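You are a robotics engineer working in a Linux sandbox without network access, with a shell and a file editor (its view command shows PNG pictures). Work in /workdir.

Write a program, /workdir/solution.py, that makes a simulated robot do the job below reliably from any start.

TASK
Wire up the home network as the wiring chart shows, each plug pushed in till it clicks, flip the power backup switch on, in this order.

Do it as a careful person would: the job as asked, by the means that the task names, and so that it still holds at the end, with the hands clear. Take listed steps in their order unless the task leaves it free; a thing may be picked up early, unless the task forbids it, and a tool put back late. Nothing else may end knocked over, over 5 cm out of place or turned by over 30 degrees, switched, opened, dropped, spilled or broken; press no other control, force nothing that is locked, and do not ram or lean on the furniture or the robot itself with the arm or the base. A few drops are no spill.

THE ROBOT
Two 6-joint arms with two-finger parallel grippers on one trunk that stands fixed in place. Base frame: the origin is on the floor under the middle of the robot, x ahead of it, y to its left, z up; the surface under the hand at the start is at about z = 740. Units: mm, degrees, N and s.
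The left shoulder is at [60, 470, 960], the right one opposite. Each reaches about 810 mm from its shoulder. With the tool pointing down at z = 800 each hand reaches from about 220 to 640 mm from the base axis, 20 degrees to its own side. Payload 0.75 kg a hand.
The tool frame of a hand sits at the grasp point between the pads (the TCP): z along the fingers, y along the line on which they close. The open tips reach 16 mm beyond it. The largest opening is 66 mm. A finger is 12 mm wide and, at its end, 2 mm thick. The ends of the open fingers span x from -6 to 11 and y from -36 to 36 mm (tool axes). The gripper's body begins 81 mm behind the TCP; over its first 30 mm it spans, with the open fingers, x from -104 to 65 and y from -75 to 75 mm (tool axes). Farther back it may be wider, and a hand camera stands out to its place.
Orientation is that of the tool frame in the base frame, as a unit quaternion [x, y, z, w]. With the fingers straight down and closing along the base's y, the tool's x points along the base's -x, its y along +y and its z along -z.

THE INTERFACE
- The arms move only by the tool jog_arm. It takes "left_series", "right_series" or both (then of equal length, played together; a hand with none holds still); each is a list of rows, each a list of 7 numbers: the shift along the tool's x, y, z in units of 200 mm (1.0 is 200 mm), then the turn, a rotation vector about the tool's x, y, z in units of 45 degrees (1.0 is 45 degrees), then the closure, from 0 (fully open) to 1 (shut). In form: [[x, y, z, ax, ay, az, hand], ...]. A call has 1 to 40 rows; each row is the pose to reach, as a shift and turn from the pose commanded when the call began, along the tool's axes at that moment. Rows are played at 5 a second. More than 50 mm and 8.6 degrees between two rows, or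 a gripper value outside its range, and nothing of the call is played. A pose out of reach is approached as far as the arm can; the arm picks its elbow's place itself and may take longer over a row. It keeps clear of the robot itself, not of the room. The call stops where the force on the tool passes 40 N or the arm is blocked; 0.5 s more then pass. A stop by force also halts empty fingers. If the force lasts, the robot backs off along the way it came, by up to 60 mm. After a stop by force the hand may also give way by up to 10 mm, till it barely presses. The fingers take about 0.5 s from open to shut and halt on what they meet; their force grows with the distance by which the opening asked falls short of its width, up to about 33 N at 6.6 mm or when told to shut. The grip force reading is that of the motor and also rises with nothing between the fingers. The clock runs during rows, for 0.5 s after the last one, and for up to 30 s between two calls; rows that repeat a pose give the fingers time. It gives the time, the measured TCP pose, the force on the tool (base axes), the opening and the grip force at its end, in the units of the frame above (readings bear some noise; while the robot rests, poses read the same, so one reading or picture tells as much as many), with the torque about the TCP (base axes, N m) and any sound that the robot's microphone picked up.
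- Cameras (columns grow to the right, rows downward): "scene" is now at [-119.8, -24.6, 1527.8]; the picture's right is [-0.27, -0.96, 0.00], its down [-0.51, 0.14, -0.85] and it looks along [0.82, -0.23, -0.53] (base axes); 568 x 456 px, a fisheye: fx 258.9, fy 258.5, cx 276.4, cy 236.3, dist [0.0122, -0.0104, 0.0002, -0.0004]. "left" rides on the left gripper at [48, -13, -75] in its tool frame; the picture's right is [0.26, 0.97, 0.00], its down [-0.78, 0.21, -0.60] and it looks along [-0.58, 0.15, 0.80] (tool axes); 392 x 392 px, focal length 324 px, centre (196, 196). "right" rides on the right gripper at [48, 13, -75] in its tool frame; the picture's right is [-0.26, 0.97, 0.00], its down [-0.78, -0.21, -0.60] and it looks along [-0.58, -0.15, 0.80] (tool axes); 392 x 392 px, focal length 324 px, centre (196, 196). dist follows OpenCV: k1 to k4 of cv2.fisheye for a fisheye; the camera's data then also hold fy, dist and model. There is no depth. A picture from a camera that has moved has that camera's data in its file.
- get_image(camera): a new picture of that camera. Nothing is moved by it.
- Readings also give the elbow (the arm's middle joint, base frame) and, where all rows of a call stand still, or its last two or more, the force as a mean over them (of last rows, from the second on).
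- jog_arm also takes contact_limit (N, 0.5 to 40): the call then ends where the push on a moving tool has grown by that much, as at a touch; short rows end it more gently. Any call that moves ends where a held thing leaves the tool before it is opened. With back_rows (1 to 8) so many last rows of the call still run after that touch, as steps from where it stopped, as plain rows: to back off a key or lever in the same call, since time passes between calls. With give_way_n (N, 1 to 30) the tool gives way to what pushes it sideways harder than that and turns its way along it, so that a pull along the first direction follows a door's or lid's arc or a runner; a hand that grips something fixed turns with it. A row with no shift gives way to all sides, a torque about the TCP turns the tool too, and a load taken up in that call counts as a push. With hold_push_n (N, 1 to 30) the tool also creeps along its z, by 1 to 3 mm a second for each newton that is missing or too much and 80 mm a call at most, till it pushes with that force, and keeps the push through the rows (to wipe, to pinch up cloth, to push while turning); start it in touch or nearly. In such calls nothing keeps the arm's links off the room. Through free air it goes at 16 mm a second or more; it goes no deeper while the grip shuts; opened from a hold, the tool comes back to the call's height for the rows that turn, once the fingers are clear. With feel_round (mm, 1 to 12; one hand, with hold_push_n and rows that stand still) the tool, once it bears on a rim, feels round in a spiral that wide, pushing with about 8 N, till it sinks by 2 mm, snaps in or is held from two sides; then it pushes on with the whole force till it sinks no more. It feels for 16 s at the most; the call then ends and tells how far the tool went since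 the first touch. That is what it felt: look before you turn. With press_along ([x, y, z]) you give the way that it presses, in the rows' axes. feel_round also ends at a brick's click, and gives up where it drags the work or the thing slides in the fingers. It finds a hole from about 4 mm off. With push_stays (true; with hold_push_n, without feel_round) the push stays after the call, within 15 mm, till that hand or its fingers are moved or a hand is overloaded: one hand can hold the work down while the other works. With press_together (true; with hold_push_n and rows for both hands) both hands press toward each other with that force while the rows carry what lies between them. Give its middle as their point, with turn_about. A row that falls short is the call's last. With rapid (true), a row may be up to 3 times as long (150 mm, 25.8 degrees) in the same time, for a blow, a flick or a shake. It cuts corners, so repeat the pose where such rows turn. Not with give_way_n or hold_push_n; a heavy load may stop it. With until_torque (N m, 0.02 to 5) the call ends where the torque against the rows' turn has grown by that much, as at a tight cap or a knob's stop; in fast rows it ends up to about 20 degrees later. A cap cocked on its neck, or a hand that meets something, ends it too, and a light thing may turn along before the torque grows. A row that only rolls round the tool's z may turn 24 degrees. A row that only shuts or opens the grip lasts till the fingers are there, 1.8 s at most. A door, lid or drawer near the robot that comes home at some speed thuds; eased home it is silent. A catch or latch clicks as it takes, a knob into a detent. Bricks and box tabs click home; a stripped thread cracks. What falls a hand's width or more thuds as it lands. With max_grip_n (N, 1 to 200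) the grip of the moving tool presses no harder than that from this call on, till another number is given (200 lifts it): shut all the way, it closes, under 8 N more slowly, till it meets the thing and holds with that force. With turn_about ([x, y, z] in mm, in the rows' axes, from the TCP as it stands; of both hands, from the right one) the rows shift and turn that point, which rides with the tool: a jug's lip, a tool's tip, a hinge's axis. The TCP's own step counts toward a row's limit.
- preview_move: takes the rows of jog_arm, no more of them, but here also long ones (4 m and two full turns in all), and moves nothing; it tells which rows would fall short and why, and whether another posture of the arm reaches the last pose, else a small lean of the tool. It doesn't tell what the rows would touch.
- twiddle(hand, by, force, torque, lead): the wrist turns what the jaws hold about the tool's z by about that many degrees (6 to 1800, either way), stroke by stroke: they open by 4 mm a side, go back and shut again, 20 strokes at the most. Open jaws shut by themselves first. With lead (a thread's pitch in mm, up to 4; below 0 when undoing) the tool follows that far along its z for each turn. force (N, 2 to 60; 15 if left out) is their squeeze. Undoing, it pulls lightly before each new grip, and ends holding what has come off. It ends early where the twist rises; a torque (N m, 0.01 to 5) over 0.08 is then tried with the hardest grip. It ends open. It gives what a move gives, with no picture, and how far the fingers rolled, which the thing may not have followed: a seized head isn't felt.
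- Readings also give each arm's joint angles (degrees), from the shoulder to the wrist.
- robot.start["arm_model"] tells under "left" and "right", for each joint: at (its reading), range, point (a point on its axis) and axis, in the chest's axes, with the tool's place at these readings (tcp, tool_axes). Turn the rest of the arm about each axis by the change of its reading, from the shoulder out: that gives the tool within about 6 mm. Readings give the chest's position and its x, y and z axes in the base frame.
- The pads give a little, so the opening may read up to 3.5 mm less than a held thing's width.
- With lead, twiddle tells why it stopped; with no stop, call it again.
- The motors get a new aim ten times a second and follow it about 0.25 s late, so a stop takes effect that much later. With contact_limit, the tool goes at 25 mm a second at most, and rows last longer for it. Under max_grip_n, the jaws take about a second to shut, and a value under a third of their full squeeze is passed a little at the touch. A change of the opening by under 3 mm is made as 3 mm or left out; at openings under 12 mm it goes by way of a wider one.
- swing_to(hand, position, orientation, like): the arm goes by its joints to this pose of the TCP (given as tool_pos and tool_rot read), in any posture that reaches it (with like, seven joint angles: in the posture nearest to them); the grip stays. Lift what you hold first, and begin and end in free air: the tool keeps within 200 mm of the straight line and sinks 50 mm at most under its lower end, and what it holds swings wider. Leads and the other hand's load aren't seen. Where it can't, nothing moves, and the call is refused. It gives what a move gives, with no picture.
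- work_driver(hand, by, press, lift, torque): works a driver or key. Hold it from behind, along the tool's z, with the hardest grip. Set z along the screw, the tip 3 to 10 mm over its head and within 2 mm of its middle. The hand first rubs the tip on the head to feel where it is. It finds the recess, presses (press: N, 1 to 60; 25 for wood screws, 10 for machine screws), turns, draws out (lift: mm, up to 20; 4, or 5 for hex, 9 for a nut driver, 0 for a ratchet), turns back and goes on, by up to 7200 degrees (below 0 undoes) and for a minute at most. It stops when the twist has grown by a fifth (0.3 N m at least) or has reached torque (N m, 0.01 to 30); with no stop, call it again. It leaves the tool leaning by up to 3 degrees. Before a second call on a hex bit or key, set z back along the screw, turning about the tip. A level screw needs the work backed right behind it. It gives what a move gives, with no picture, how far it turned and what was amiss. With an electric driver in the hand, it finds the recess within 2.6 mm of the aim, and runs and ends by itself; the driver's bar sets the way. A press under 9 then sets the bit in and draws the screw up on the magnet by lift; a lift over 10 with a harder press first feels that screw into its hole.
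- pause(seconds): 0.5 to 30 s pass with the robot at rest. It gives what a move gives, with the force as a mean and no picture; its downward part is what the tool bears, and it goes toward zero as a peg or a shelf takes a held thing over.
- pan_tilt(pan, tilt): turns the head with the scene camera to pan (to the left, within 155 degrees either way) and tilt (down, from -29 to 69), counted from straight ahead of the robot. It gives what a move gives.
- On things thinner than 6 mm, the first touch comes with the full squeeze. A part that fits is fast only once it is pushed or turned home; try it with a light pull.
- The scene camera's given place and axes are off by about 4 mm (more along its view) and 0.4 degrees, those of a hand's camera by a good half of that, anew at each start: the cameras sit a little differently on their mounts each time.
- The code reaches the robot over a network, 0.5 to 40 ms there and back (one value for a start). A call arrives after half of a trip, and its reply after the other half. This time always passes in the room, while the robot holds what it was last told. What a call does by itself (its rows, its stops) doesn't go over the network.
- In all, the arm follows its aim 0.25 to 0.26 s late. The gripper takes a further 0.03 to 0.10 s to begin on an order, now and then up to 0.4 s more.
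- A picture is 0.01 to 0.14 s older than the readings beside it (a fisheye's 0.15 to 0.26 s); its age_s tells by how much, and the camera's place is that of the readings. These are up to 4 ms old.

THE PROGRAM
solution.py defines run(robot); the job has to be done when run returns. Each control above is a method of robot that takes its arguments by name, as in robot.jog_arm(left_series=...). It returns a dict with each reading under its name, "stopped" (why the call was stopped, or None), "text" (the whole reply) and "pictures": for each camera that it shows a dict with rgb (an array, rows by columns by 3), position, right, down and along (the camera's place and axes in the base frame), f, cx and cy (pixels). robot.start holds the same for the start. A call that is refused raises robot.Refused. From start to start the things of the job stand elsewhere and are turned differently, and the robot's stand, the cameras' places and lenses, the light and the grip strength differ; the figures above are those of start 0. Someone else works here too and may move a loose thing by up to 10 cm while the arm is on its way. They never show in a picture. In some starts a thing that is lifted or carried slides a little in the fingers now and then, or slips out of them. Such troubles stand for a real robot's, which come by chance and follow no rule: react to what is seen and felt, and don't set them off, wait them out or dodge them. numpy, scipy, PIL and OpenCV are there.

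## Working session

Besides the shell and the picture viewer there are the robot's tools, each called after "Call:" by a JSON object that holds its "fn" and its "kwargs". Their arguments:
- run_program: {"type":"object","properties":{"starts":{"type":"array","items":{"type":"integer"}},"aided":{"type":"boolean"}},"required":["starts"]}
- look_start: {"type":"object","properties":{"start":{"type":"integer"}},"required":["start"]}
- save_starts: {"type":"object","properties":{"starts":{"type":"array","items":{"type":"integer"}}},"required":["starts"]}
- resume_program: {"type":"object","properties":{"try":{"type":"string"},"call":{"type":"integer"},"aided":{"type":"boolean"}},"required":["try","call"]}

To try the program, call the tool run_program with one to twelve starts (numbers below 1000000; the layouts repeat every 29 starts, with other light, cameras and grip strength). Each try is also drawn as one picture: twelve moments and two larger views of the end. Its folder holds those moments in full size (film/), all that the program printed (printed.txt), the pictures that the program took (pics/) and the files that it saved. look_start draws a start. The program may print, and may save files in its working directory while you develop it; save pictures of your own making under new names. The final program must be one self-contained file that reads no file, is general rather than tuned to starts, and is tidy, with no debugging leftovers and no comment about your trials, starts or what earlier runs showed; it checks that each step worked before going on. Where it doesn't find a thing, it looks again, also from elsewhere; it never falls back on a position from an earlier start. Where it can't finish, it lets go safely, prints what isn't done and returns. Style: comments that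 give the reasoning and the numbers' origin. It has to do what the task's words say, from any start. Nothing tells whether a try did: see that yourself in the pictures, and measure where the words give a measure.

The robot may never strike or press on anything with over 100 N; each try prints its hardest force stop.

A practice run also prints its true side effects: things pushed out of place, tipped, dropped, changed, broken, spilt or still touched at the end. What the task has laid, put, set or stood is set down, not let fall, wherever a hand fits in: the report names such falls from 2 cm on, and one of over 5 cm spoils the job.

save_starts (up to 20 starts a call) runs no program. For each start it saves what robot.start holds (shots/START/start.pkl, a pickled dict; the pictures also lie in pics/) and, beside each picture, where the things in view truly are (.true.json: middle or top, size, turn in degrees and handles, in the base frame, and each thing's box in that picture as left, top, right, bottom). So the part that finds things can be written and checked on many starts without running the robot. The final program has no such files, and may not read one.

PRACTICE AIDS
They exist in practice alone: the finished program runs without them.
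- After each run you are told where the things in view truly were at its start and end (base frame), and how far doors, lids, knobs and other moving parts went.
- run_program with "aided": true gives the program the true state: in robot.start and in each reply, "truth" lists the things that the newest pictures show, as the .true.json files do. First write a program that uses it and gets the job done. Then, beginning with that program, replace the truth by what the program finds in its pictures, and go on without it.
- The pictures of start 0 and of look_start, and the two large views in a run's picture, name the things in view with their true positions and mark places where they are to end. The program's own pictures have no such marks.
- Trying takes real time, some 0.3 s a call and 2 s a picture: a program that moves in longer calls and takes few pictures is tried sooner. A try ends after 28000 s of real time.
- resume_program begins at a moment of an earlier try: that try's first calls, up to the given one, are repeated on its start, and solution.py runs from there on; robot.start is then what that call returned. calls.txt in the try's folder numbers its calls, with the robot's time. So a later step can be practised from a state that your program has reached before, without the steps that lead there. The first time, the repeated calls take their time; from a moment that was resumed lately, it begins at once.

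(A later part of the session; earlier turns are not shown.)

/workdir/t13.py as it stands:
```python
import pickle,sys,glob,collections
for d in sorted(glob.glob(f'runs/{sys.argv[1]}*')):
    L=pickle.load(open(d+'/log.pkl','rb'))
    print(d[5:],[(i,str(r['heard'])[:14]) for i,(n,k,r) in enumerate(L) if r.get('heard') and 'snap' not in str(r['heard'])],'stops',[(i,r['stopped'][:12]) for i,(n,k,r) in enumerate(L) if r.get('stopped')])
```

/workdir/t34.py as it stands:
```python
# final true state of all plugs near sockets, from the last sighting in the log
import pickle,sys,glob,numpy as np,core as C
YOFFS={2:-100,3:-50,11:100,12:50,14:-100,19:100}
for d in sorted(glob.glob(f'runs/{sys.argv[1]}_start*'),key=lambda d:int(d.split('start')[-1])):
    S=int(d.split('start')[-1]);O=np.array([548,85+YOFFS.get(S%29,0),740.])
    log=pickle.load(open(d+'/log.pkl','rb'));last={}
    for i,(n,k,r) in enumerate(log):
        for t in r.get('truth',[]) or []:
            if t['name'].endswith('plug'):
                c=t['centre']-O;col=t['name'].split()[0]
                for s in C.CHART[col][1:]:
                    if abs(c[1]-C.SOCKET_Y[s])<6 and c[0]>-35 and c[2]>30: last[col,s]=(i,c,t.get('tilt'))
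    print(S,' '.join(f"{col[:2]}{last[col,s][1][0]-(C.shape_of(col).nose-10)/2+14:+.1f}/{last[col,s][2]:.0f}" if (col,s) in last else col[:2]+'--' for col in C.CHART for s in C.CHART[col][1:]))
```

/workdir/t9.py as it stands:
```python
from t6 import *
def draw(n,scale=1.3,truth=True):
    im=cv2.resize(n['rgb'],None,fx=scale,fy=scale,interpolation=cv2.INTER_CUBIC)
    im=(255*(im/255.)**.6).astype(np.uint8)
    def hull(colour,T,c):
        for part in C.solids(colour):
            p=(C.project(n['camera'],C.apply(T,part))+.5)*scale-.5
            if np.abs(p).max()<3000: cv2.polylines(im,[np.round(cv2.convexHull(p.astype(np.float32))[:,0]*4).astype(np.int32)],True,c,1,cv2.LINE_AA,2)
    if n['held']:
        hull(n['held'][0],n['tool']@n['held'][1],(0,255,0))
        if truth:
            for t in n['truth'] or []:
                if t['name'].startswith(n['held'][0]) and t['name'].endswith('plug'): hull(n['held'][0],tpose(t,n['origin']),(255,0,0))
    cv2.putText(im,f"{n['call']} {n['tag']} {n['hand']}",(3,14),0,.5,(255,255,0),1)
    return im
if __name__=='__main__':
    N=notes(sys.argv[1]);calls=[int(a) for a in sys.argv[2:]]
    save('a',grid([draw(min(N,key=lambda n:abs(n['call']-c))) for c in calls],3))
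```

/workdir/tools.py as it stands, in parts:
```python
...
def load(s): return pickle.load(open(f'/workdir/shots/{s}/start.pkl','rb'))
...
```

Call:
{"fn": "run_program", "kwargs": {"starts": [1500,1529,1558,1586,1617,1647,1677,1707,1737,1768], "aided": true}}

```text
start 1500: the program ran to its end; ended at 2001 s after 1289 calls; force stops 0; side effects: none; picture: runs/043_start1500/film.png
truly, at the start (base frame, mm): yellow network lead middle [385.0, 153.0, 743.0]; yellow network plug middle [515.0, 119.0, 746.0], turned -93.0 degrees; orange power lead middle [336.0, 171.0, 746.0]; orange power plug middle [426.0, 139.0, 746.0], turned -127.0 degrees; orange power plug middle [405.0, 103.0, 746.0], turned -116.0 degrees; black power lead middle [335.0, 332.0, 743.0]; black power plug middle [426.0, 372.0, 746.0], turned -85.0 degrees; black power plug middle [431.0, 310.0, 746.0], turned -85.0 degrees; blue network lead middle [413.0, -171.0, 743.0]; blue network plug middle [523.0, -170.0, 746.0], turned -106.0 degrees; blue network plug middle [506.0, -229.0, 746.0], turned -106.0 degrees; purple usb lead middle [329.0, -284.0, 743.0]; purple usb plug middle [437.0, -287.0, 745.0], turned -108.0 degrees; purple usb plug middle [418.0, -346.0, 745.0], turned -108.0 degrees; green audio lead middle [394.0, 1.0, 743.0]; green audio plug middle [487.0, 78.0, 745.0], turned -65.0 degrees
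truly, at the end (base frame, mm): yellow network lead middle [427.0, 249.0, 760.0]; yellow network plug middle [536.0, 107.0, 780.0], turned -90.0 degrees; orange power lead middle [443.0, 306.0, 764.0]; black power lead middle [442.0, 185.0, 761.0]; blue network lead middle [485.0, 45.0, 771.0]; blue network plug middle [535.0, 63.0, 780.0], turned -90.0 degrees; blue network plug middle [535.0, -46.0, 780.0], turned -90.0 degrees; purple usb lead middle [434.0, -152.0, 762.0]; green audio lead middle [427.0, -221.0, 761.0]; green audio plug middle [536.0, -307.0, 780.0], turned -90.0 degrees; memory module middle [400.0, -615.0, 769.0], turned -90.0 degrees; blue tape gun middle [412.0, 614.0, 769.0], turned 10.0 degrees; memory module middle [444.0, -615.0, 769.0], turned -90.0 degrees; network card middle [484.0, -612.0, 778.0], turned -90.0 degrees; graphics card middle [540.0, -614.0, 782.0], turned -90.0 degrees; slotted foam holder middle [518.0, -615.0, 754.0], turned -90.0 degrees
truly, parts that move: power backup switch turns from -11 (shut) to 11 (open) degrees: -11 at the start, -11 to 11 on the way, 11 at the end
blue lead: the fingers closed to 0.0 mm on the cable
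blue lead: something stiff is in the fingers' way
All is wired, and the switch is on.

start 1529: the program ran to its end; ended at 1745 s after 1178 calls; force stops 0; side effects: none; picture: runs/043_start1529/film.png
truly, at the start (base frame, mm): yellow network lead middle [385.0, 153.0, 743.0]; yellow network plug middle [517.0, 181.0, 746.0], turned -92.0 degrees; orange power lead middle [336.0, 171.0, 746.0]; orange power plug middle [426.0, 139.0, 746.0], turned -127.0 degrees; orange power plug middle [405.0, 103.0, 746.0], turned -116.0 degrees; black power lead middle [335.0, 333.0, 743.0]; black power plug middle [426.0, 372.0, 746.0], turned -85.0 degrees; black power plug middle [431.0, 310.0, 746.0], turned -85.0 degrees; blue network lead middle [413.0, -171.0, 743.0]; blue network plug middle [523.0, -169.0, 746.0], turned -106.0 degrees; blue network plug middle [506.0, -229.0, 746.0], turned -106.0 degrees; purple usb lead middle [329.0, -284.0, 743.0]; purple usb plug middle [437.0, -287.0, 745.0], turned -108.0 degrees; purple usb plug middle [418.0, -346.0, 745.0], turned -108.0 degrees; green audio lead middle [394.0, 1.0, 743.0]; green audio plug middle [487.0, 78.0, 745.0], turned -65.0 degrees
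truly, at the end (base frame, mm): yellow network lead middle [426.0, 249.0, 760.0]; yellow network plug middle [535.0, 107.0, 780.0], turned -90.0 degrees; orange power lead middle [442.0, 306.0, 764.0]; black power lead middle [442.0, 184.0, 761.0]; black power plug middle [534.0, 220.0, 780.0], turned -90.0 degrees; black power plug middle [533.0, 151.0, 779.0], turned -89.0 degrees; blue network lead middle [481.0, 14.0, 766.0]; blue network plug middle [535.0, 63.0, 780.0], turned -91.0 degrees; purple usb lead middle [434.0, -152.0, 762.0]; green audio lead middle [427.0, -221.0, 761.0]; memory module middle [400.0, -615.0, 769.0], turned -90.0 degrees; memory module middle [444.0, -615.0, 769.0], turned -90.0 degrees; network card middle [484.0, -612.0, 778.0], turned -90.0 degrees; blue tape gun middle [412.0, 614.0, 769.0], turned 10.0 degrees; graphics card middle [540.0, -614.0, 782.0], turned -90.0 degrees; slotted foam holder middle [518.0, -615.0, 754.0], turned -90.0 degrees
truly, parts that move: power backup switch turns from -11 (shut) to 11 (open) degrees: -11 at the start, -11 to 10.9 on the way, 10.9 at the end
All is wired, and the switch is on.

start 1558: the program ran to its end; ended at 2278 s after 1559 calls; force stops 0; side effects: none; picture: runs/043_start1558/film.png
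truly, at the start (base frame, mm): yellow network lead middle [385.0, 153.0, 743.0]; orange power lead middle [336.0, 171.0, 746.0]; orange power plug middle [426.0, 139.0, 746.0], turned -127.0 degrees; orange power plug middle [405.0, 103.0, 746.0], turned -116.0 degrees; black power lead middle [335.0, 332.0, 743.0]; black power plug middle [426.0, 372.0, 746.0], turned -85.0 degrees; black power plug middle [431.0, 310.0, 746.0], turned -85.0 degrees; blue network lead middle [413.0, -171.0, 743.0]; blue network plug middle [523.0, -170.0, 746.0], turned -106.0 degrees; blue network plug middle [506.0, -229.0, 746.0], turned -106.0 degrees; purple usb lead middle [329.0, -284.0, 743.0]; purple usb plug middle [437.0, -287.0, 745.0], turned -108.0 degrees; purple usb plug middle [418.0, -346.0, 745.0], turned -108.0 degrees; green audio lead middle [394.0, 1.0, 743.0]; green audio plug middle [513.0, 22.0, 745.0], turned -65.0 degrees; power backup switch middle [606.0, 245.0, 811.0], turned to -11.0 degrees (shut -11.0, open 11.0)
truly, at the end (base frame, mm): yellow network lead middle [427.0, 249.0, 760.0]; yellow network plug middle [536.0, 107.0, 780.0], turned -90.0 degrees; orange power lead middle [443.0, 305.0, 764.0]; black power lead middle [442.0, 186.0, 761.0]; black power plug middle [534.0, 220.0, 779.0], turned -90.0 degrees; black power plug middle [534.0, 151.0, 780.0], turned -90.0 degrees; blue network lead middle [449.0, 1.0, 786.0]; blue network plug middle [536.0, 63.0, 780.0], turned 90.0 degrees; purple usb lead middle [434.0, -152.0, 762.0]; green audio lead middle [428.0, -216.0, 762.0]; green audio plug middle [536.0, -307.0, 780.0], turned 92.0 degrees; memory module middle [400.0, -615.0, 769.0], turned -90.0 degrees; memory module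 middle [444.0, -615.0, 769.0], turned -90.0 degrees; blue tape gun middle [412.0, 614.0, 769.0], turned 10.0 degrees; network card middle [484.0, -612.0, 778.0], turned -90.0 degrees; graphics card middle [540.0, -614.0, 782.0], turned -90.0 degrees
truly, parts that move: power backup switch turns from -11 (shut) to 11 (open) degrees: -11 at the start, -11 to 11 on the way, 11 at the end
blue plug: the plug would not go in
green plug: stopped in row 9 (right hand): the arm was blocked; the commanded pose is now the measured one
green lead: the fingers closed to 0.0 mm on the cable
All is wired, and the switch is on.

start 1586: the program ran to its end; ended at 1655 s after 1138 calls; force stops 0; side effects: none; picture: runs/043_start1586/film.png
truly, at the start (base frame, mm): yellow network lead middle [375.0, 198.0, 744.0]; yellow network plug middle [478.0, 283.0, 746.0], turned -61.0 degrees; yellow network plug middle [506.0, 229.0, 746.0], turned -69.0 degrees; orange power lead middle [344.0, 110.0, 744.0]; orange power plug middle [436.0, 119.0, 746.0], turned -106.0 degrees; orange power plug middle [435.0, 63.0, 746.0], turned -101.0 degrees; black power lead middle [310.0, 285.0, 743.0]; black power plug middle [380.0, 355.0, 746.0], turned -63.0 degrees; black power plug middle [408.0, 300.0, 746.0], turned -63.0 degrees; blue network lead middle [350.0, -123.0, 743.0]; blue network plug middle [456.0, -94.0, 746.0], turned -91.0 degrees; blue network plug middle [455.0, -156.0, 746.0], turned -91.0 degrees; purple usb lead middle [278.0, -271.0, 743.0]; purple usb plug middle [384.0, -248.0, 745.0], turned -94.0 degrees; purple usb plug middle [379.0, -310.0, 745.0], turned -94.0 degrees; green audio lead middle [384.0, 35.0, 743.0]
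truly, at the end (base frame, mm): yellow network lead middle [428.0, 248.0, 758.0]; yellow network plug middle [536.0, 107.0, 780.0], turned -90.0 degrees; orange power lead middle [444.0, 308.0, 762.0]; black power lead middle [442.0, 185.0, 761.0]; black power plug middle [534.0, 220.0, 779.0], turned -90.0 degrees; black power plug middle [534.0, 151.0, 780.0], turned -90.0 degrees; blue network lead middle [434.0, 12.0, 759.0]; blue network plug middle [535.0, 63.0, 780.0], turned -90.0 degrees; purple usb lead middle [434.0, -152.0, 761.0]; green audio lead middle [428.0, -229.0, 761.0]; memory module middle [400.0, -615.0, 769.0], turned -90.0 degrees; memory module middle [444.0, -615.0, 769.0], turned -90.0 degrees; blue tape gun middle [412.0, 614.0, 769.0], turned 10.0 degrees; network card middle [484.0, -612.0, 778.0], turned -90.0 degrees; graphics card middle [540.0, -614.0, 782.0], turned -90.0 degrees; slotted foam holder middle [518.0, -615.0, 754.0], turned -90.0 degrees
truly, parts that move: power backup switch turns from -11 (shut) to 11 (open) degrees: -11 at the start, -11 to 11 on the way, 11 at the end
All is wired, and the switch is on.

start 1617: the program ran to its end; ended at 1598 s after 1093 calls; force stops 0; side effects: none; picture: runs/043_start1617/film.png
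truly, at the start (base frame, mm): yellow network lead middle [392.0, 290.0, 744.0]; yellow network plug middle [526.0, 298.0, 746.0], turned -100.0 degrees; yellow network plug middle [516.0, 237.0, 746.0], turned -100.0 degrees; orange power lead middle [345.0, 111.0, 743.0]; orange power plug middle [443.0, 126.0, 746.0], turned -99.0 degrees; orange power plug middle [433.0, 65.0, 746.0], turned -99.0 degrees; black power lead middle [314.0, 343.0, 743.0]; black power plug middle [413.0, 345.0, 746.0], turned -107.0 degrees; black power plug middle [395.0, 286.0, 746.0], turned -107.0 degrees; blue network lead middle [381.0, -205.0, 743.0]; blue network plug middle [482.0, -161.0, 746.0], turned -83.0 degrees; blue network plug middle [490.0, -222.0, 746.0], turned -83.0 degrees; purple usb lead middle [305.0, -280.0, 743.0]; purple usb plug middle [410.0, -277.0, 745.0], turned -106.0 degrees; purple usb plug middle [405.0, -314.0, 745.0], turned -93.0 degrees; green audio lead middle [335.0, -21.0, 743.0]
truly, at the end (base frame, mm): yellow network lead middle [427.0, 249.0, 758.0]; yellow network plug middle [535.0, 107.0, 780.0], turned -90.0 degrees; orange power lead middle [442.0, 307.0, 764.0]; black power lead middle [441.0, 185.0, 764.0]; black power plug middle [534.0, 220.0, 780.0], turned -90.0 degrees; black power plug middle [533.0, 151.0, 779.0], turned -89.0 degrees; blue network lead middle [433.0, 9.0, 761.0]; blue network plug middle [535.0, 63.0, 780.0], turned -90.0 degrees; purple usb lead middle [434.0, -152.0, 762.0]; green audio lead middle [427.0, -219.0, 762.0]; green audio plug middle [536.0, -307.0, 780.0], turned -90.0 degrees; memory module middle [400.0, -615.0, 769.0], turned -90.0 degrees; blue tape gun middle [412.0, 614.0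, 769.0], turned 10.0 degrees; memory module middle [444.0, -615.0, 769.0], turned -90.0 degrees; network card middle [484.0, -612.0, 778.0], turned -90.0 degrees; graphics card middle [540.0, -614.0, 782.0], turned -90.0 degrees
truly, parts that move: power backup switch turns from -11 (shut) to 11 (open) degrees: -11 at the start, -11 to 10.9 on the way, 10.9 at the end
All is wired, and the switch is on.

start 1647: the program ran to its end; ended at 1717 s after 1173 calls; force stops 0; side effects: none; picture: runs/043_start1647/film.png
truly, at the start (base frame, mm): yellow network lead middle [289.0, 301.0, 743.0]; yellow network plug middle [423.0, 300.0, 746.0], turned -104.0 degrees; yellow network plug middle [408.0, 240.0, 746.0], turned -104.0 degrees; orange power lead middle [395.0, 144.0, 743.0]; orange power plug middle [492.0, 158.0, 746.0], turned -100.0 degrees; black power lead middle [408.0, 392.0, 743.0]; black power plug middle [498.0, 434.0, 746.0], turned -83.0 degrees; black power plug middle [505.0, 373.0, 746.0], turned -83.0 degrees; blue network lead middle [322.0, -156.0, 746.0]; blue network plug middle [394.0, -77.0, 746.0], turned -53.0 degrees; blue network plug middle [432.0, -127.0, 746.0], turned -53.0 degrees; purple usb lead middle [252.0, -179.0, 743.0]; purple usb plug middle [361.0, -187.0, 745.0], turned -111.0 degrees; purple usb plug middle [338.0, -245.0, 745.0], turned -111.0 degrees; green audio lead middle [401.0, 27.0, 743.0]; green audio plug middle [521.0, 12.0, 745.0], turned -112.0 degrees
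truly, at the end (base frame, mm): yellow network lead middle [427.0, 300.0, 760.0]; yellow network plug middle [535.0, 157.0, 780.0], turned -90.0 degrees; orange power lead middle [441.0, 355.0, 765.0]; black power lead middle [441.0, 236.0, 764.0]; black power plug middle [533.0, 270.0, 779.0], turned -90.0 degrees; black power plug middle [534.0, 201.0, 779.0], turned -90.0 degrees; blue network lead middle [434.0, 67.0, 762.0]; blue network plug middle [535.0, 113.0, 780.0], turned -90.0 degrees; purple usb lead middle [434.0, -102.0, 762.0]; green audio lead middle [427.0, -170.0, 761.0]; memory module middle [400.0, -565.0, 769.0], turned -90.0 degrees; memory module middle [444.0, -565.0, 769.0], turned -90.0 degrees; network card middle [484.0, -562.0, 778.0], turned -90.0 degrees; graphics card middle [540.0, -564.0, 782.0], turned -90.0 degrees; slotted foam holder middle [518.0, -565.0, 754.0], turned -90.0 degrees; blue tape gun middle [412.0, 664.0, 769.0], turned 10.0 degrees
truly, parts that move: power backup switch turns from -11 (shut) to 11 (open) degrees: -11 at the start, -11 to 11 on the way, 11 at the end
All is wired, and the switch is on.

start 1677: the program ran to its end; ended at 1637 s after 1137 calls; force stops 0; side effects: none; picture: runs/043_start1677/film.png
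truly, at the start (base frame, mm): yellow network lead middle [357.0, 246.0, 743.0]; yellow network plug middle [490.0, 271.0, 746.0], turned -93.0 degrees; yellow network plug middle [487.0, 209.0, 746.0], turned -93.0 degrees; orange power lead middle [366.0, 100.0, 743.0]; orange power plug middle [448.0, 155.0, 746.0], turned -74.0 degrees; orange power plug middle [465.0, 96.0, 746.0], turned -74.0 degrees; black power lead middle [433.0, 385.0, 743.0]; black power plug middle [530.0, 366.0, 746.0], turned -119.0 degrees; black power plug middle [500.0, 312.0, 746.0], turned -119.0 degrees; blue network lead middle [376.0, -153.0, 743.0]; blue network plug middle [474.0, -101.0, 746.0], turned -79.0 degrees; blue network plug middle [486.0, -162.0, 746.0], turned -79.0 degrees; purple usb lead middle [343.0, -230.0, 744.0]; purple usb plug middle [416.0, -311.0, 745.0], turned -121.0 degrees; green audio lead middle [387.0, -48.0, 743.0]; green audio plug middle [474.0, 35.0, 745.0], turned -61.0 degrees
truly, at the end (base frame, mm): yellow network lead middle [427.0, 248.0, 758.0]; yellow network plug middle [535.0, 107.0, 780.0], turned -91.0 degrees; orange power lead middle [442.0, 306.0, 765.0]; black power lead middle [442.0, 186.0, 762.0]; black power plug middle [534.0, 220.0, 780.0], turned -90.0 degrees; black power plug middle [534.0, 151.0, 780.0], turned -90.0 degrees; blue network lead middle [433.0, 9.0, 761.0]; blue network plug middle [536.0, 63.0, 780.0], turned -90.0 degrees; purple usb lead middle [434.0, -152.0, 761.0]; green audio lead middle [427.0, -221.0, 761.0]; memory module middle [400.0, -615.0, 769.0], turned -90.0 degrees; memory module middle [444.0, -615.0, 769.0], turned -90.0 degrees; network card middle [484.0, -612.0, 778.0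], turned -90.0 degrees; blue tape gun middle [412.0, 614.0, 769.0], turned 10.0 degrees; graphics card middle [540.0, -614.0, 782.0], turned -90.0 degrees; slotted foam holder middle [518.0, -615.0, 754.0], turned -90.0 degrees
truly, parts that move: power backup switch turns from -11 (shut) to 11 (open) degrees: -11 at the start, -11 to 11 on the way, 11 at the end
All is wired, and the switch is on.

start 1707: the program ran to its end; ended at 1601 s after 1116 calls; force stops 0; side effects: none; picture: runs/043_start1707/film.png
truly, at the start (base frame, mm): yellow network lead middle [364.0, 298.0, 743.0]; yellow network plug middle [498.0, 313.0, 746.0], turned -97.0 degrees; yellow network plug middle [490.0, 251.0, 746.0], turned -97.0 degrees; orange power lead middle [376.0, 92.0, 743.0]; orange power plug middle [472.0, 111.0, 746.0], turned -97.0 degrees; orange power plug middle [465.0, 50.0, 746.0], turned -97.0 degrees; black power lead middle [426.0, 465.0, 743.0]; black power plug middle [525.0, 468.0, 746.0], turned -107.0 degrees; black power plug middle [508.0, 408.0, 746.0], turned -107.0 degrees; blue network lead middle [275.0, -55.0, 743.0]; blue network plug middle [381.0, -22.0, 746.0], turned -89.0 degrees; blue network plug middle [381.0, -84.0, 747.0], turned -90.0 degrees; purple usb lead middle [357.0, -341.0, 743.0]; purple usb plug middle [450.0, -286.0, 745.0], turned -76.0 degrees; green audio lead middle [385.0, -103.0, 743.0]; green audio plug middle [487.0, -38.0, 745.0], turned -73.0 degrees
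truly, at the end (base frame, mm): yellow network lead middle [427.0, 247.0, 759.0]; yellow network plug middle [535.0, 107.0, 780.0], turned -90.0 degrees; orange power lead middle [442.0, 306.0, 766.0]; black power lead middle [441.0, 185.0, 765.0]; blue network lead middle [433.0, 8.0, 761.0]; blue network plug middle [535.0, 63.0, 780.0], turned -90.0 degrees; blue network plug middle [535.0, -46.0, 779.0], turned -90.0 degrees; purple usb lead middle [434.0, -152.0, 762.0]; green audio lead middle [427.0, -220.0, 761.0]; memory module middle [400.0, -615.0, 769.0], turned -90.0 degrees; memory module middle [444.0, -615.0, 769.0], turned -90.0 degrees; blue tape gun middle [412.0, 614.0, 769.0], turned 10.0 degrees; network card middle [484.0, -612.0, 778.0], turned -90.0 degrees; graphics card middle [540.0, -614.0, 782.0], turned -90.0 degrees; slotted foam holder middle [518.0, -615.0, 754.0], turned -90.0 degrees; disk drive middle [588.0, -615.0, 786.0], turned -90.0 degrees
truly, parts that move: power backup switch turns from -11 (shut) to 11 (open) degrees: -11 at the start, -11 to 11 on the way, 11 at the end
All is wired, and the switch is on.

start 1737: the program ran to its end; ended at 1581 s after 1087 calls; force stops 0; side effects: none; picture: runs/043_start1737/film.png
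truly, at the start (base frame, mm): yellow network lead middle [352.0, 226.0, 744.0]; yellow network plug middle [467.0, 298.0, 746.0], turned -69.0 degrees; yellow network plug middle [486.0, 238.0, 747.0], turned -75.0 degrees; orange power lead middle [395.0, 173.0, 743.0]; orange power plug middle [492.0, 157.0, 746.0], turned -117.0 degrees; orange power plug middle [464.0, 102.0, 746.0], turned -118.0 degrees; black power lead middle [273.0, 306.0, 743.0]; black power plug middle [362.0, 350.0, 746.0], turned -82.0 degrees; black power plug middle [371.0, 288.0, 746.0], turned -82.0 degrees; blue network lead middle [393.0, -188.0, 748.0]; blue network plug middle [498.0, -159.0, 746.0], turned -91.0 degrees; blue network plug middle [497.0, -221.0, 746.0], turned -91.0 degrees; purple usb lead middle [260.0, -192.0, 743.0]; purple usb plug middle [365.0, -164.0, 745.0], turned -92.0 degrees; purple usb plug middle [363.0, -226.0, 745.0], turned -92.0 degrees; green audio lead middle [382.0, -88.0, 743.0]
truly, at the end (base frame, mm): yellow network lead middle [427.0, 251.0, 759.0]; yellow network plug middle [536.0, 107.0, 780.0], turned -90.0 degrees; orange power lead middle [443.0, 306.0, 763.0]; black power lead middle [441.0, 186.0, 764.0]; black power plug middle [534.0, 220.0, 780.0], turned -91.0 degrees; black power plug middle [534.0, 151.0, 779.0], turned -90.0 degrees; blue network lead middle [434.0, 9.0, 764.0]; blue network plug middle [536.0, 63.0, 780.0], turned -90.0 degrees; purple usb lead middle [434.0, -152.0, 762.0]; green audio lead middle [428.0, -221.0, 760.0]; green audio plug middle [536.0, -307.0, 780.0], turned -90.0 degrees; memory module middle [400.0, -615.0, 769.0], turned -90.0 degrees; blue tape gun middle [412.0, 614.0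, 769.0], turned 10.0 degrees; memory module middle [444.0, -615.0, 769.0], turned -90.0 degrees; network card middle [484.0, -612.0, 778.0], turned -90.0 degrees; graphics card middle [540.0, -614.0, 782.0], turned -90.0 degrees
truly, parts that move: power backup switch turns from -11 (shut) to 11 (open) degrees: -11 at the start, -11 to 10.9 on the way, 10.9 at the end
All is wired, and the switch is on.

start 1768: the program ran to its end; ended at 1638 s after 1092 calls; force stops 0; side effects: none; picture: runs/043_start1768/film.png
truly, at the start (base frame, mm): yellow network lead middle [395.0, 77.0, 743.0]; yellow network plug middle [526.0, 105.0, 746.0], turned -91.0 degrees; yellow network plug middle [526.0, 43.0, 746.0], turned -91.0 degrees; orange power lead middle [396.0, -76.0, 743.0]; orange power plug middle [458.0, 1.0, 746.0], turned -56.0 degrees; orange power plug middle [492.0, -50.0, 746.0], turned -56.0 degrees; black power lead middle [332.0, 167.0, 743.0]; black power plug middle [428.0, 192.0, 746.0], turned -94.0 degrees; black power plug middle [424.0, 130.0, 746.0], turned -94.0 degrees; blue network lead middle [336.0, -208.0, 745.0]; blue network plug middle [446.0, -218.0, 747.0], turned -109.0 degrees; blue network plug middle [421.0, -278.0, 746.0], turned -114.0 degrees; purple usb lead middle [411.0, -429.0, 743.0]; purple usb plug middle [495.0, -360.0, 745.0], turned -67.0 degrees; green audio lead middle [325.0, -190.0, 746.0]; green audio plug middle [400.0, -95.0, 746.0], turned -54.0 degrees
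truly, at the end (base frame, mm): yellow network lead middle [426.0, 152.0, 760.0]; yellow network plug middle [535.0, 7.0, 780.0], turned -91.0 degrees; orange power lead middle [442.0, 206.0, 767.0]; black power lead middle [441.0, 85.0, 766.0]; black power plug middle [534.0, 120.0, 779.0], turned -89.0 degrees; black power plug middle [534.0, 51.0, 780.0], turned -89.0 degrees; blue network lead middle [433.0, -91.0, 761.0]; blue network plug middle [535.0, -37.0, 780.0], turned -90.0 degrees; purple usb lead middle [434.0, -252.0, 762.0]; purple usb plug middle [533.0, -315.0, 780.0], turned -90.0 degrees; green audio lead middle [428.0, -321.0, 760.0]; green audio plug middle [536.0, -407.0, 780.0], turned -90.0 degrees; blue tape gun middle [412.0, 514.0, 769.0], turned 10.0 degrees; memory module middle [400.0, -715.0, 769.0], turned -90.0 degrees; memory module middle [444.0, -715.0, 769.0], turned -90.0 degrees; network card middle [484.0, -712.0, 778.0], turned -90.0 degrees
truly, parts that move: power backup switch turns from -11 (shut) to 11 (open) degrees: -11 at the start, -11 to 11 on the way, 11 at the end; brown carton back bottom flap turns from 90 (shut) to 0 (open) degrees: 0 at the start, 0 to 0 on the way, 0 at the end; brown carton back wall turns from 90 (shut) to 0 (open) degrees: 178 at the start, 178 to 178 on the way, 178 at the end; brown carton back top flap turns from 90 (shut) to 0 (open) degrees: 0 at the start, 0 to 0 on the way, 0 at the end
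All is wired, and the switch is on.
```

```bash
cd /workdir && python t34.py 043 | cut -c1-220; python t13.py 043 | cut -c1-200; python tr.py 043_start1558 -a | cut -c1-220
```

```text
1500 ye+0.5/90 ye+0.5/90 bl+0.0/91 bl+0.0/90 or+0.0/90 or+0.0/89 bl-0.5/90 bl-0.5/91 pu+0.5/91 pu+0.5/91 gr+0.0/90 gr+0.0/90
1529 ye-0.5/90 ye-0.5/90 bl+0.0/91 bl-1.0/92 or+0.0/90 or+0.0/90 bl-0.5/90 bl+0.5/90 pu+0.5/91 pu+0.5/91 gr+0.0/91 gr+0.0/90
1558 ye+0.5/90 ye+0.5/90 bl+0.0/92 bl+0.0/90 or+0.0/91 or+0.0/91 bl+0.5/90 bl-0.5/91 pu+0.5/91 pu+0.5/90 gr+0.0/91 gr+0.0/90
1586 ye-0.5/90 ye+0.5/90 bl+0.0/92 bl+0.0/91 or+0.0/90 or+0.0/90 bl-0.5/91 bl-0.5/91 pu-0.5/92 pu+0.5/90 gr+0.0/91 gr+0.0/90
1617 ye-0.5/90 ye-0.5/90 bl+0.0/90 bl-1.0/92 or+0.0/90 or-1.0/92 bl-0.5/90 bl-0.5/91 pu+0.5/91 pu+0.5/90 gr+0.0/90 gr+0.0/90
1647 ye-- ye-- bl-- bl-- or-- or-- bl-- bl-- pu-- pu-- gr-- gr--
1677 ye-0.5/91 ye-0.5/91 bl+0.0/90 bl+0.0/91 or+0.0/90 or+0.0/90 bl+0.5/90 bl-0.5/91 pu-0.5/92 pu-0.5/92 gr+0.0/91 gr+0.0/90
1707 ye-0.5/90 ye-0.5/91 bl+0.0/92 bl+0.0/90 or+0.0/90 or+0.0/90 bl-0.5/91 bl-0.5/92 pu+0.5/91 pu+0.5/90 gr+0.0/91 gr+0.0/90
1737 ye+0.5/90 ye+0.5/90 bl+0.0/91 bl+0.0/93 or+0.0/90 or+0.0/90 bl+0.5/90 bl+0.5/90 pu-0.5/91 pu+0.5/90 gr+0.0/91 gr+0.0/90
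1768 ye-- ye-- bl-- bl-- or-- or-- bl-- bl-- pu-- pu-- gr-- gr--
043_start1500 [(1262, 'click')] stops []
043_start1529 [(1155, 'click')] stops []
043_start1558 [(973, 'pop'), (1540, 'click')] stops [(972, 'stopped in r')]
043_start1586 [(1115, 'click')] stops []
043_start1617 [(1070, 'click')] stops []
043_start1647 [(1152, 'click')] stops []
043_start1677 [(1114, 'click')] stops []
043_start1707 [(1095, 'click')] stops []
043_start1737 [(1066, 'click')] stops []
043_start1768 [(1067, 'click')] stops []
043_start1558 [1558] H 13 m 8 b 5
   [48] SWEEP 0 n=12
   [78] yellow [-35 34] yaw -3 x0.0 left p22 22 room [14 14] cov 0 end 1 [-3 -1 2] H
   [134] yellow [-33 96] yaw -2 x0.0 left p22 304 room [14 14] cov 0 end 2 [-2 2 0] H
   [188] black [-122 287] yaw 5 x0.2 left p22 135 room [14 9] cov 0 end 1 [5 1 4] lay LIFT (-220, -130, 0, -40) (-130, 174, 60, 0) [-200 -55] H
   [248] black [-196 -21] yaw -87 x0.0 left p22 66 room [14 14] cov 0 end 2 [-86 2 5] H
   [299] orange [-163 1] yaw -57 x2.6 left p22 185 room [14 14] cov 0 end 1 [-56 3 3] lay LIFT (-243, 325, -70, 0) (-130, 71, -60, 0) [-200 300] H
   [356] orange [-152 354] yaw 74 x0.0 left p22 256 room [14 14] cov 0 end 2 [74 1 1] H
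   [407] blue [-43 -314] yaw -16 x0.2 right p34 -131 room [14 14] cov 0 end 1 [-16 -2 -2] m H
   [482] blue [-53 -207] yaw -56 x0.0 right p26 None room [14 14] cov 0 end 2 [-57 1 -4] lay [-280 -168] -142
   [515] blue [-264 -173] yaw -167 x0.0 right p26 None room [14 14] cov 0 end 2 [-167 5 -5] lay [-230 -24] 139
   [548] blue [-232 -26] yaw 142 x0.0 left p25 -22 room [0 14] cov 0 end 2 [142 3 3] m m b m b m b b m !plug would not go in lay [-180 16] 120
   [754] blue [-151 -14] yaw 83 x0.0 left p26 -22 room [0 0] cov 0 end 2 [83 0 16] m H
   [829] purple [-111 -373] yaw -18 x0.0 right p22 -175 room [14 14] cov 0 end 1 [-18 1 -3] m H
   [903] purple [-136 -366] yaw -68 x0.0 right p22 -300 room [14 14] cov 0 end 2 [-68 2 -4] H
   [953] green [-40 -62] yaw 12 x0.0 right p30 -392.5 room [0 2] cov 7 end 1 [12 -1 -5] lay [-220 -264] -94
   [1003] CHECK pop ye0.4/0.98 or0.5/0.99 or0.7/0.97 bl0.5/0.90 bl0.8/0.87 ye0.3/0.98 bl-0.7/0.96 bl0.0/0.00 bl0.0/0.00 bl0.0/0.00 pu0.8/0.94 pu0.2/0.97 9
   [1003] SWEEP blue 0 n=3
   [1008] blue [-147 -188] yaw -28 x0.0 right p35 -131 room [14 5] cov 0 end 2 [-28 -14 25] m b H
   [1097] green [-170 -217] yaw -96 x0.0 right p22 -392.5 room [2 0] cov 0 end 1 [-98 18 -22] lay LIFT (-220, -102, 0, -40) (-130, -432, -60, 0) [-200 -202] H
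   [1161] SWEEP green 0 n=1
   [1193] DRAG tugs green from call 1174 [(-115, -82, 60)] [[-150, -155], [-196, -248]] -> [(-115, -78, 64)]
   [1199] DRAG tugs green from call 1200 [(-115, -77, 62)] None -> [(-115, -77, 62)]
   [1199] green [-115 -77] yaw 62 x3.0 right p22 None room [2 0] cov 0 end 2 [62 2 17] lay [-220 -64] 99
   [1232] green [-207 -93] yaw 105 x0.0 right p22 -219 room [14 14] cov 0 end 2 [104 1 -12] b H
   [1319] CHECK gr0.5/0.92 pu0.2/0.99 gr0.8/0.96 pu0.9/0.97 bl0.5/0.98 bl-1.1/0.98 bl-0.2/0.96 ye-0.2/0.97 bl0.6/0.88 bl-0.4/0.86 or0.7/0.97 or0.2/0.99 ye-0.2/0.98 12
   [1530] SWITCH False 
   [1544] SWITCH True click
   [1558] CHECK ye0.3/0.98 or0.4/1.00 or0.6/0.98 bl0.5/0.89 bl0.9/0.88 ye0.1/0.97 bl0.9/0.97 bl0.9/0.96 pu0.7/0.97 gr0.7/0.96 pu0.3/0.97 gr0.4/0.92 12
```

```bash
cd /workdir && cat t34.py; grep -n "keyed" src/*.py | cut -c1-160
```

```text
# final true state of all plugs near sockets, from the last sighting in the log
import pickle,sys,glob,numpy as np,core as C
YOFFS={2:-100,3:-50,11:100,12:50,14:-100,19:100}
for d in sorted(glob.glob(f'runs/{sys.argv[1]}_start*'),key=lambda d:int(d.split('start')[-1])):
    S=int(d.split('start')[-1]);O=np.array([548,85+YOFFS.get(S%29,0),740.])
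    log=pickle.load(open(d+'/log.pkl','rb'));last={}
    for i,(n,k,r) in enumerate(log):
        for t in r.get('truth',[]) or []:
            if t['name'].endswith('plug'):
                c=t['centre']-O;col=t['name'].split()[0]
                for s in C.CHART[col][1:]:
                    if abs(c[1]-C.SOCKET_Y[s])<6 and c[0]>-35 and c[2]>30: last[col,s]=(i,c,t.get('tilt'))
    print(S,' '.join(f"{col[:2]}{last[col,s][1][0]-(C.shape_of(col).nose-10)/2+14:+.1f}/{last[col,s][2]:.0f}" if (col,s) in last else col[:2]+'--' for col in C.CHART for s in C.CHART[col][1:]))
src/p4_plan.py:38:def keyed(colour):
src/p5_job.py:330:        jobs = [] if keyed(colour) else [(colour, np.zeros_like(plugs))]
src/p5_job.py:502:        return not keyed(colour) and len(self.open_sockets(colour)) == 2
```

```bash
cd /workdir && sed -i 's/YOFFS={2:-100,3:-50,11:100,12:50,14:-100,19:100}/YOFFS={2:-100,3:-50,11:100,12:50,14:-100,19:100,23:50,27:-200,28:-100}/' t34.py && python t34.py 043 | grep "1647\|1768"; python t34.py 042 | cut -c1-150; cat > t59.py <<'E'
import pickle,sys,numpy as np
L=pickle.load(open(f'runs/{sys.argv[1]}/log.pkl','rb'));prev=None
for i,(n,k,r) in enumerate(L[:int(sys.argv[4])]):
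    if i<int(sys.argv[3]):continue
    s=[(np.round(np.array(t['centre'])-[548,85,740]).astype(int).tolist(),t.get('turn') or t.get('yaw'),t.get('tilt')) for t in r.get('truth',[]) or [] if t['name'].startswith(sys.argv[2]) and t['name'].endswith('plug')]
    if s and s!=prev: print(i,s)
    if r.get('heard'):print(i,r['heard'])
    prev=s or prev
E
python t59.py 043_start1558 blue 470 830 | cut -c1-140 | awk 'NR%2==1 || /snap/' | head -50; python t9.py 043_start1558 548 560 754 762
```

```text
1647 ye-0.5/90 ye-0.5/90 bl-1.0/92 bl+0.0/92 or+0.0/90 or-1.0/91 bl-0.5/91 bl-0.5/91 pu+0.5/91 pu+0.5/90 gr+0.0/92 gr+0.0/90
1768 ye+0.5/90 ye-0.5/90 bl+0.0/92 bl+0.0/89 or+0.0/90 or+0.0/91 bl-0.5/91 bl+0.5/90 pu+0.5/90 pu-0.5/91 gr+0.0/91 gr+0.0/90
21 ye-0.5/90 ye+0.5/90 bl+0.0/91 bl+0.0/90 or+0.0/89 or+0.0/90 bl-0.5/91 bl+0.5/90 pu+0.5/90 pu+0.5/91 gr+0.0/91 gr+0.0/90
27 ye-0.5/90 ye+0.5/90 bl+0.0/90 bl+0.0/90 or+0.0/90 or+0.0/90 bl+0.5/90 bl+0.5/90 pu+0.5/90 pu+0.5/90 gr+0.0/91 gr+0.0/90
1245 ye+0.5/90 ye+0.5/90 bl+0.0/92 bl+0.0/92 or+0.0/90 or+0.0/90 bl+0.5/90 bl-0.5/89 pu+0.5/90 pu+0.5/90 gr+0.0/90 gr+0.0/90
1274 ye+0.5/90 ye+0.5/90 bl+0.0/90 bl+0.0/92 or+0.0/92 or+0.0/92 bl-0.5/89 bl-0.5/91 pu-0.5/91 pu-0.5/91 gr+0.0/90 gr+0.0/90
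1303 ye+0.5/90 ye+0.5/90 bl-1.0/92 bl+0.0/91 or+0.0/92 or+0.0/90 bl-0.5/89 bl-0.5/89 pu+0.5/90 pu+0.5/90 gr+0.0/90 gr+0.0/90
1332 ye+0.5/90 ye-0.5/91 bl+0.0/90 bl+0.0/91 or+0.0/90 or-1.0/92 bl-0.5/90 bl-0.5/89 pu+0.5/91 pu+0.5/90 gr+0.0/91 gr+0.0/90
1361 ye+0.5/90 ye+0.5/90 bl+0.0/89 bl+0.0/92 or+0.0/91 or+0.0/90 bl-0.5/89 bl+0.5/90 pu+0.5/90 pu+0.5/90 gr+0.0/90 gr+0.0/90
1478 ye-0.5/89 ye+0.5/90 bl+0.0/93 bl+0.0/90 or+0.0/90 or+0.0/90 bl+0.5/90 bl+0.5/90 pu+0.5/90 pu+0.5/91 gr+0.0/91 gr+0.0/90
470 [([-16, -131, 40], -90.0, 90)]
471 snap
473 [([-12, -131, 40], -90.0, 90)]
482 [([-52, -207, 6], -146.0, 90), ([-12, -131, 40], -90.0, 90)]
497 [([-51, -206, 7], -145.0, 91)]
499 [([-65, -185, 52], -146.0, 91)]
501 [([-171, -172, 70], -9.0, 76)]
503 [([-280, -167, 25], 127.0, 91)]
505 [([-280, -168, 7], 127.0, 92)]
507 [([-287, -168, 57], 105.0, 90)]
509 [([-265, -173, 9], -140.0, 85)]
531 [([-244, -167, 15], -171.0, 85)]
533 [([-244, -168, 67], -172.0, 85)]
535 [([-229, -23, 29], -178.0, 90)]
537 [([-230, -23, 7], 79.0, 90)]
539 [([-230, -26, 8], 146.0, 84)]
548 [([-230, -26, 8], 146.0, 84)]
564 [([-213, -41, 11], 149.0, 85)]
566 [([-214, -40, 72], 150.0, 85)]
568 [([-68, -22, 77], 9.0, 87)]
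571 [([-51, -20, 39], 8.0, 87)]
573 [([-45, -22, 38], 7.0, 87)]
575 [([-37, -22, 40], 7.0, 86)]
577 [([-31, -22, 40], 13.0, 87)]
579 [([-29, -22, 39], 2.0, 87)]
581 [([-27, -22, 40], 6.0, 87)]
583 [([-25, -23, 38], 8.0, 86)]
585 [([-25, -24, 37], 8.0, 86)]
587 [([-25, -24, 37], 3.0, 86)]
589 [([-35, -23, 30], -4.0, 86)]
592 [([-50, -21, 43], 5.0, 87)]
594 [([-43, -23, 43], 5.0, 87)]
596 [([-36, -21, 41], 4.0, 87)]
598 [([-31, -23, 40], 5.0, 87)]
600 [([-29, -23, 41], 4.0, 87)]
602 [([-27, -23, 41], 4.0, 87)]
604 [([-25, -22, 41], -1.0, 86)]
606 [([-25, -23, 40], -1.0, 86)]
608 [([-25, -23, 40], -8.0, 86)]
610 [([-34, -24, 35], -10.0, 86)]
613 [([-51, -23, 41], 5.0, 86)]
615 [([-42, -24, 41], 3.0, 87)]
617 [([-36, -24, 39], 0.0, 86)]
619 [([-31, -23, 40], -3.0, 86)]
621 [([-29, -23, 39], -7.0, 86)]
624 [([-27, -22, 37], -10.0, 86)]
626 [([-68, -24, 34], -16.0, 86)]
629 [([-46, -23, 41], -2.0, 87)]
631 [([-39, -23, 39], -7.0, 87)]
633 [([-33, -24, 39], -3.0, 87)]
```

```bash
cd /workdir && python t10.py 043_start1558 953 975 | cut -c1-170 | grep -v "^9[56][0-9] 3 cmd"; python - <<'E'
import pickle
L=pickle.load(open('/workdir/runs/043_start1558/log.pkl','rb'))
print([ (i,L[i][2]['left_grip_width']) for i in (564,565,566,570,770,775,780) if 'left_grip_width' in L[i][2]])
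print([i for i in range(930,975) if L[i][0]=='get_image'])
E
python t9.py 043_start1558 548 948 953; grep -n "SHAPES\|^Shape" -A6 src/p3_plugs.py | head -24
```

```text
953 get_image
954 4 cmd [ 2.2  3.9 44.7] pos [442.    8.1 841.2] q [53.  56.3 41.2 -5.3 73.5 26.1] F [ 1.  2. -4.]   
955 14 cmd [ 64.2  -5.2 -11.5] pos [481.  -41.9 854. ] q [ 43.9  51.2  48.6   5.   70.6 -36.7] F [-4. -4. -1.]   
957 get_image
959 18 cmd [62.8 12.4 19.3] pos [495.7  21.7 827.2] q [ 54.5  57.9  45.8 -25.2  55.1  50.2] F [ -7. -12.   1.]   
960 4 cmd [  4.9   2.3 -38.8] pos [497.9  24.7 788.2] q [ 54.5  62.7  43.9 -26.1  52.6  51.5] F [ -8. -11.   2.]   
961 get_image
970 6 cmd [-22.7   3.4  27.9] pos [474.1  20.6 764.9] q [ 56.3  59.3  55.9 -31.1  44.4  60.1] F [10. 11. -4.]   
971 6 cmd [ 0.4  0.6 47.1] pos [470.8  22.6 807.7] q [ 56.6  54.7  56.2 -28.9  48.2  57.4] F [ 5.  5. -4.]   
972 20 cmd [-190.4   50.1  309.9] pos [431.    7.9 865.3] q [ 63.4  45.1  67.6 -46.3  55.   74.2] F [-3. -6. -0.] stopped in row 9 (right hand): the arm was blocked; the 
973 25 cmd [-147.5  141.2  -33.2] pos [ 329.7 -166.   817.3] q [ 56.   38.6  84.9 -15.8  81.8 152.4] F [ 6. 10. -3.]  pop 
974 4 cmd [ -3.7  -9.4 -51.7] pos [ 329.8 -169.8  777.8] q [ 55.8  43.1  85.5 -16.2  77.5 153.9] F [0. 1. 2.]   
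[(564, 11.9), (565, 11.9), (566, 11.9), (770, 13.5), (775, 13.3), (780, 13.3)]
[953, 957, 961]
7:Shape = namedtuple('Shape', 'width height rounding nose')
8:SHAPES = {'net': Shape(14, 13, 1.5, 13), 'usb': Shape(16, 10.4, 1.5, 9),
9-          'dc': Shape(11.4, 11.4, 2.7, 10), 'jack': Shape(10, 10, 2.6, 14)}
10-BODY, SLEEVE, CABLE = 28.0, 10.0, 4.5
11-# Each colour relative to the wood, in the plane of log(red / green) and log(blue / green): the
12-# sector that it falls in (degrees) and how far out it lies.  Shade moves a pixel little in there.
13-TINTS = {'yellow': (-120, -68, .75), 'orange': (-68, 25, .58), 'purple': (35, 98, .93),
14-         'blue': (98, 160, 1.15), 'green': (160, 240, .92)}
--
24:    return SHAPES[CHART[colour][0]]
25-
26-
27-def same_plug(one, other):
28-    """Whether two Sightings are of one colour and less than a plug's length apart."""
29-    return one.colour == other.colour and np.linalg.norm((one.pose - other.pose)[:2, 3]) < 25
30-
```

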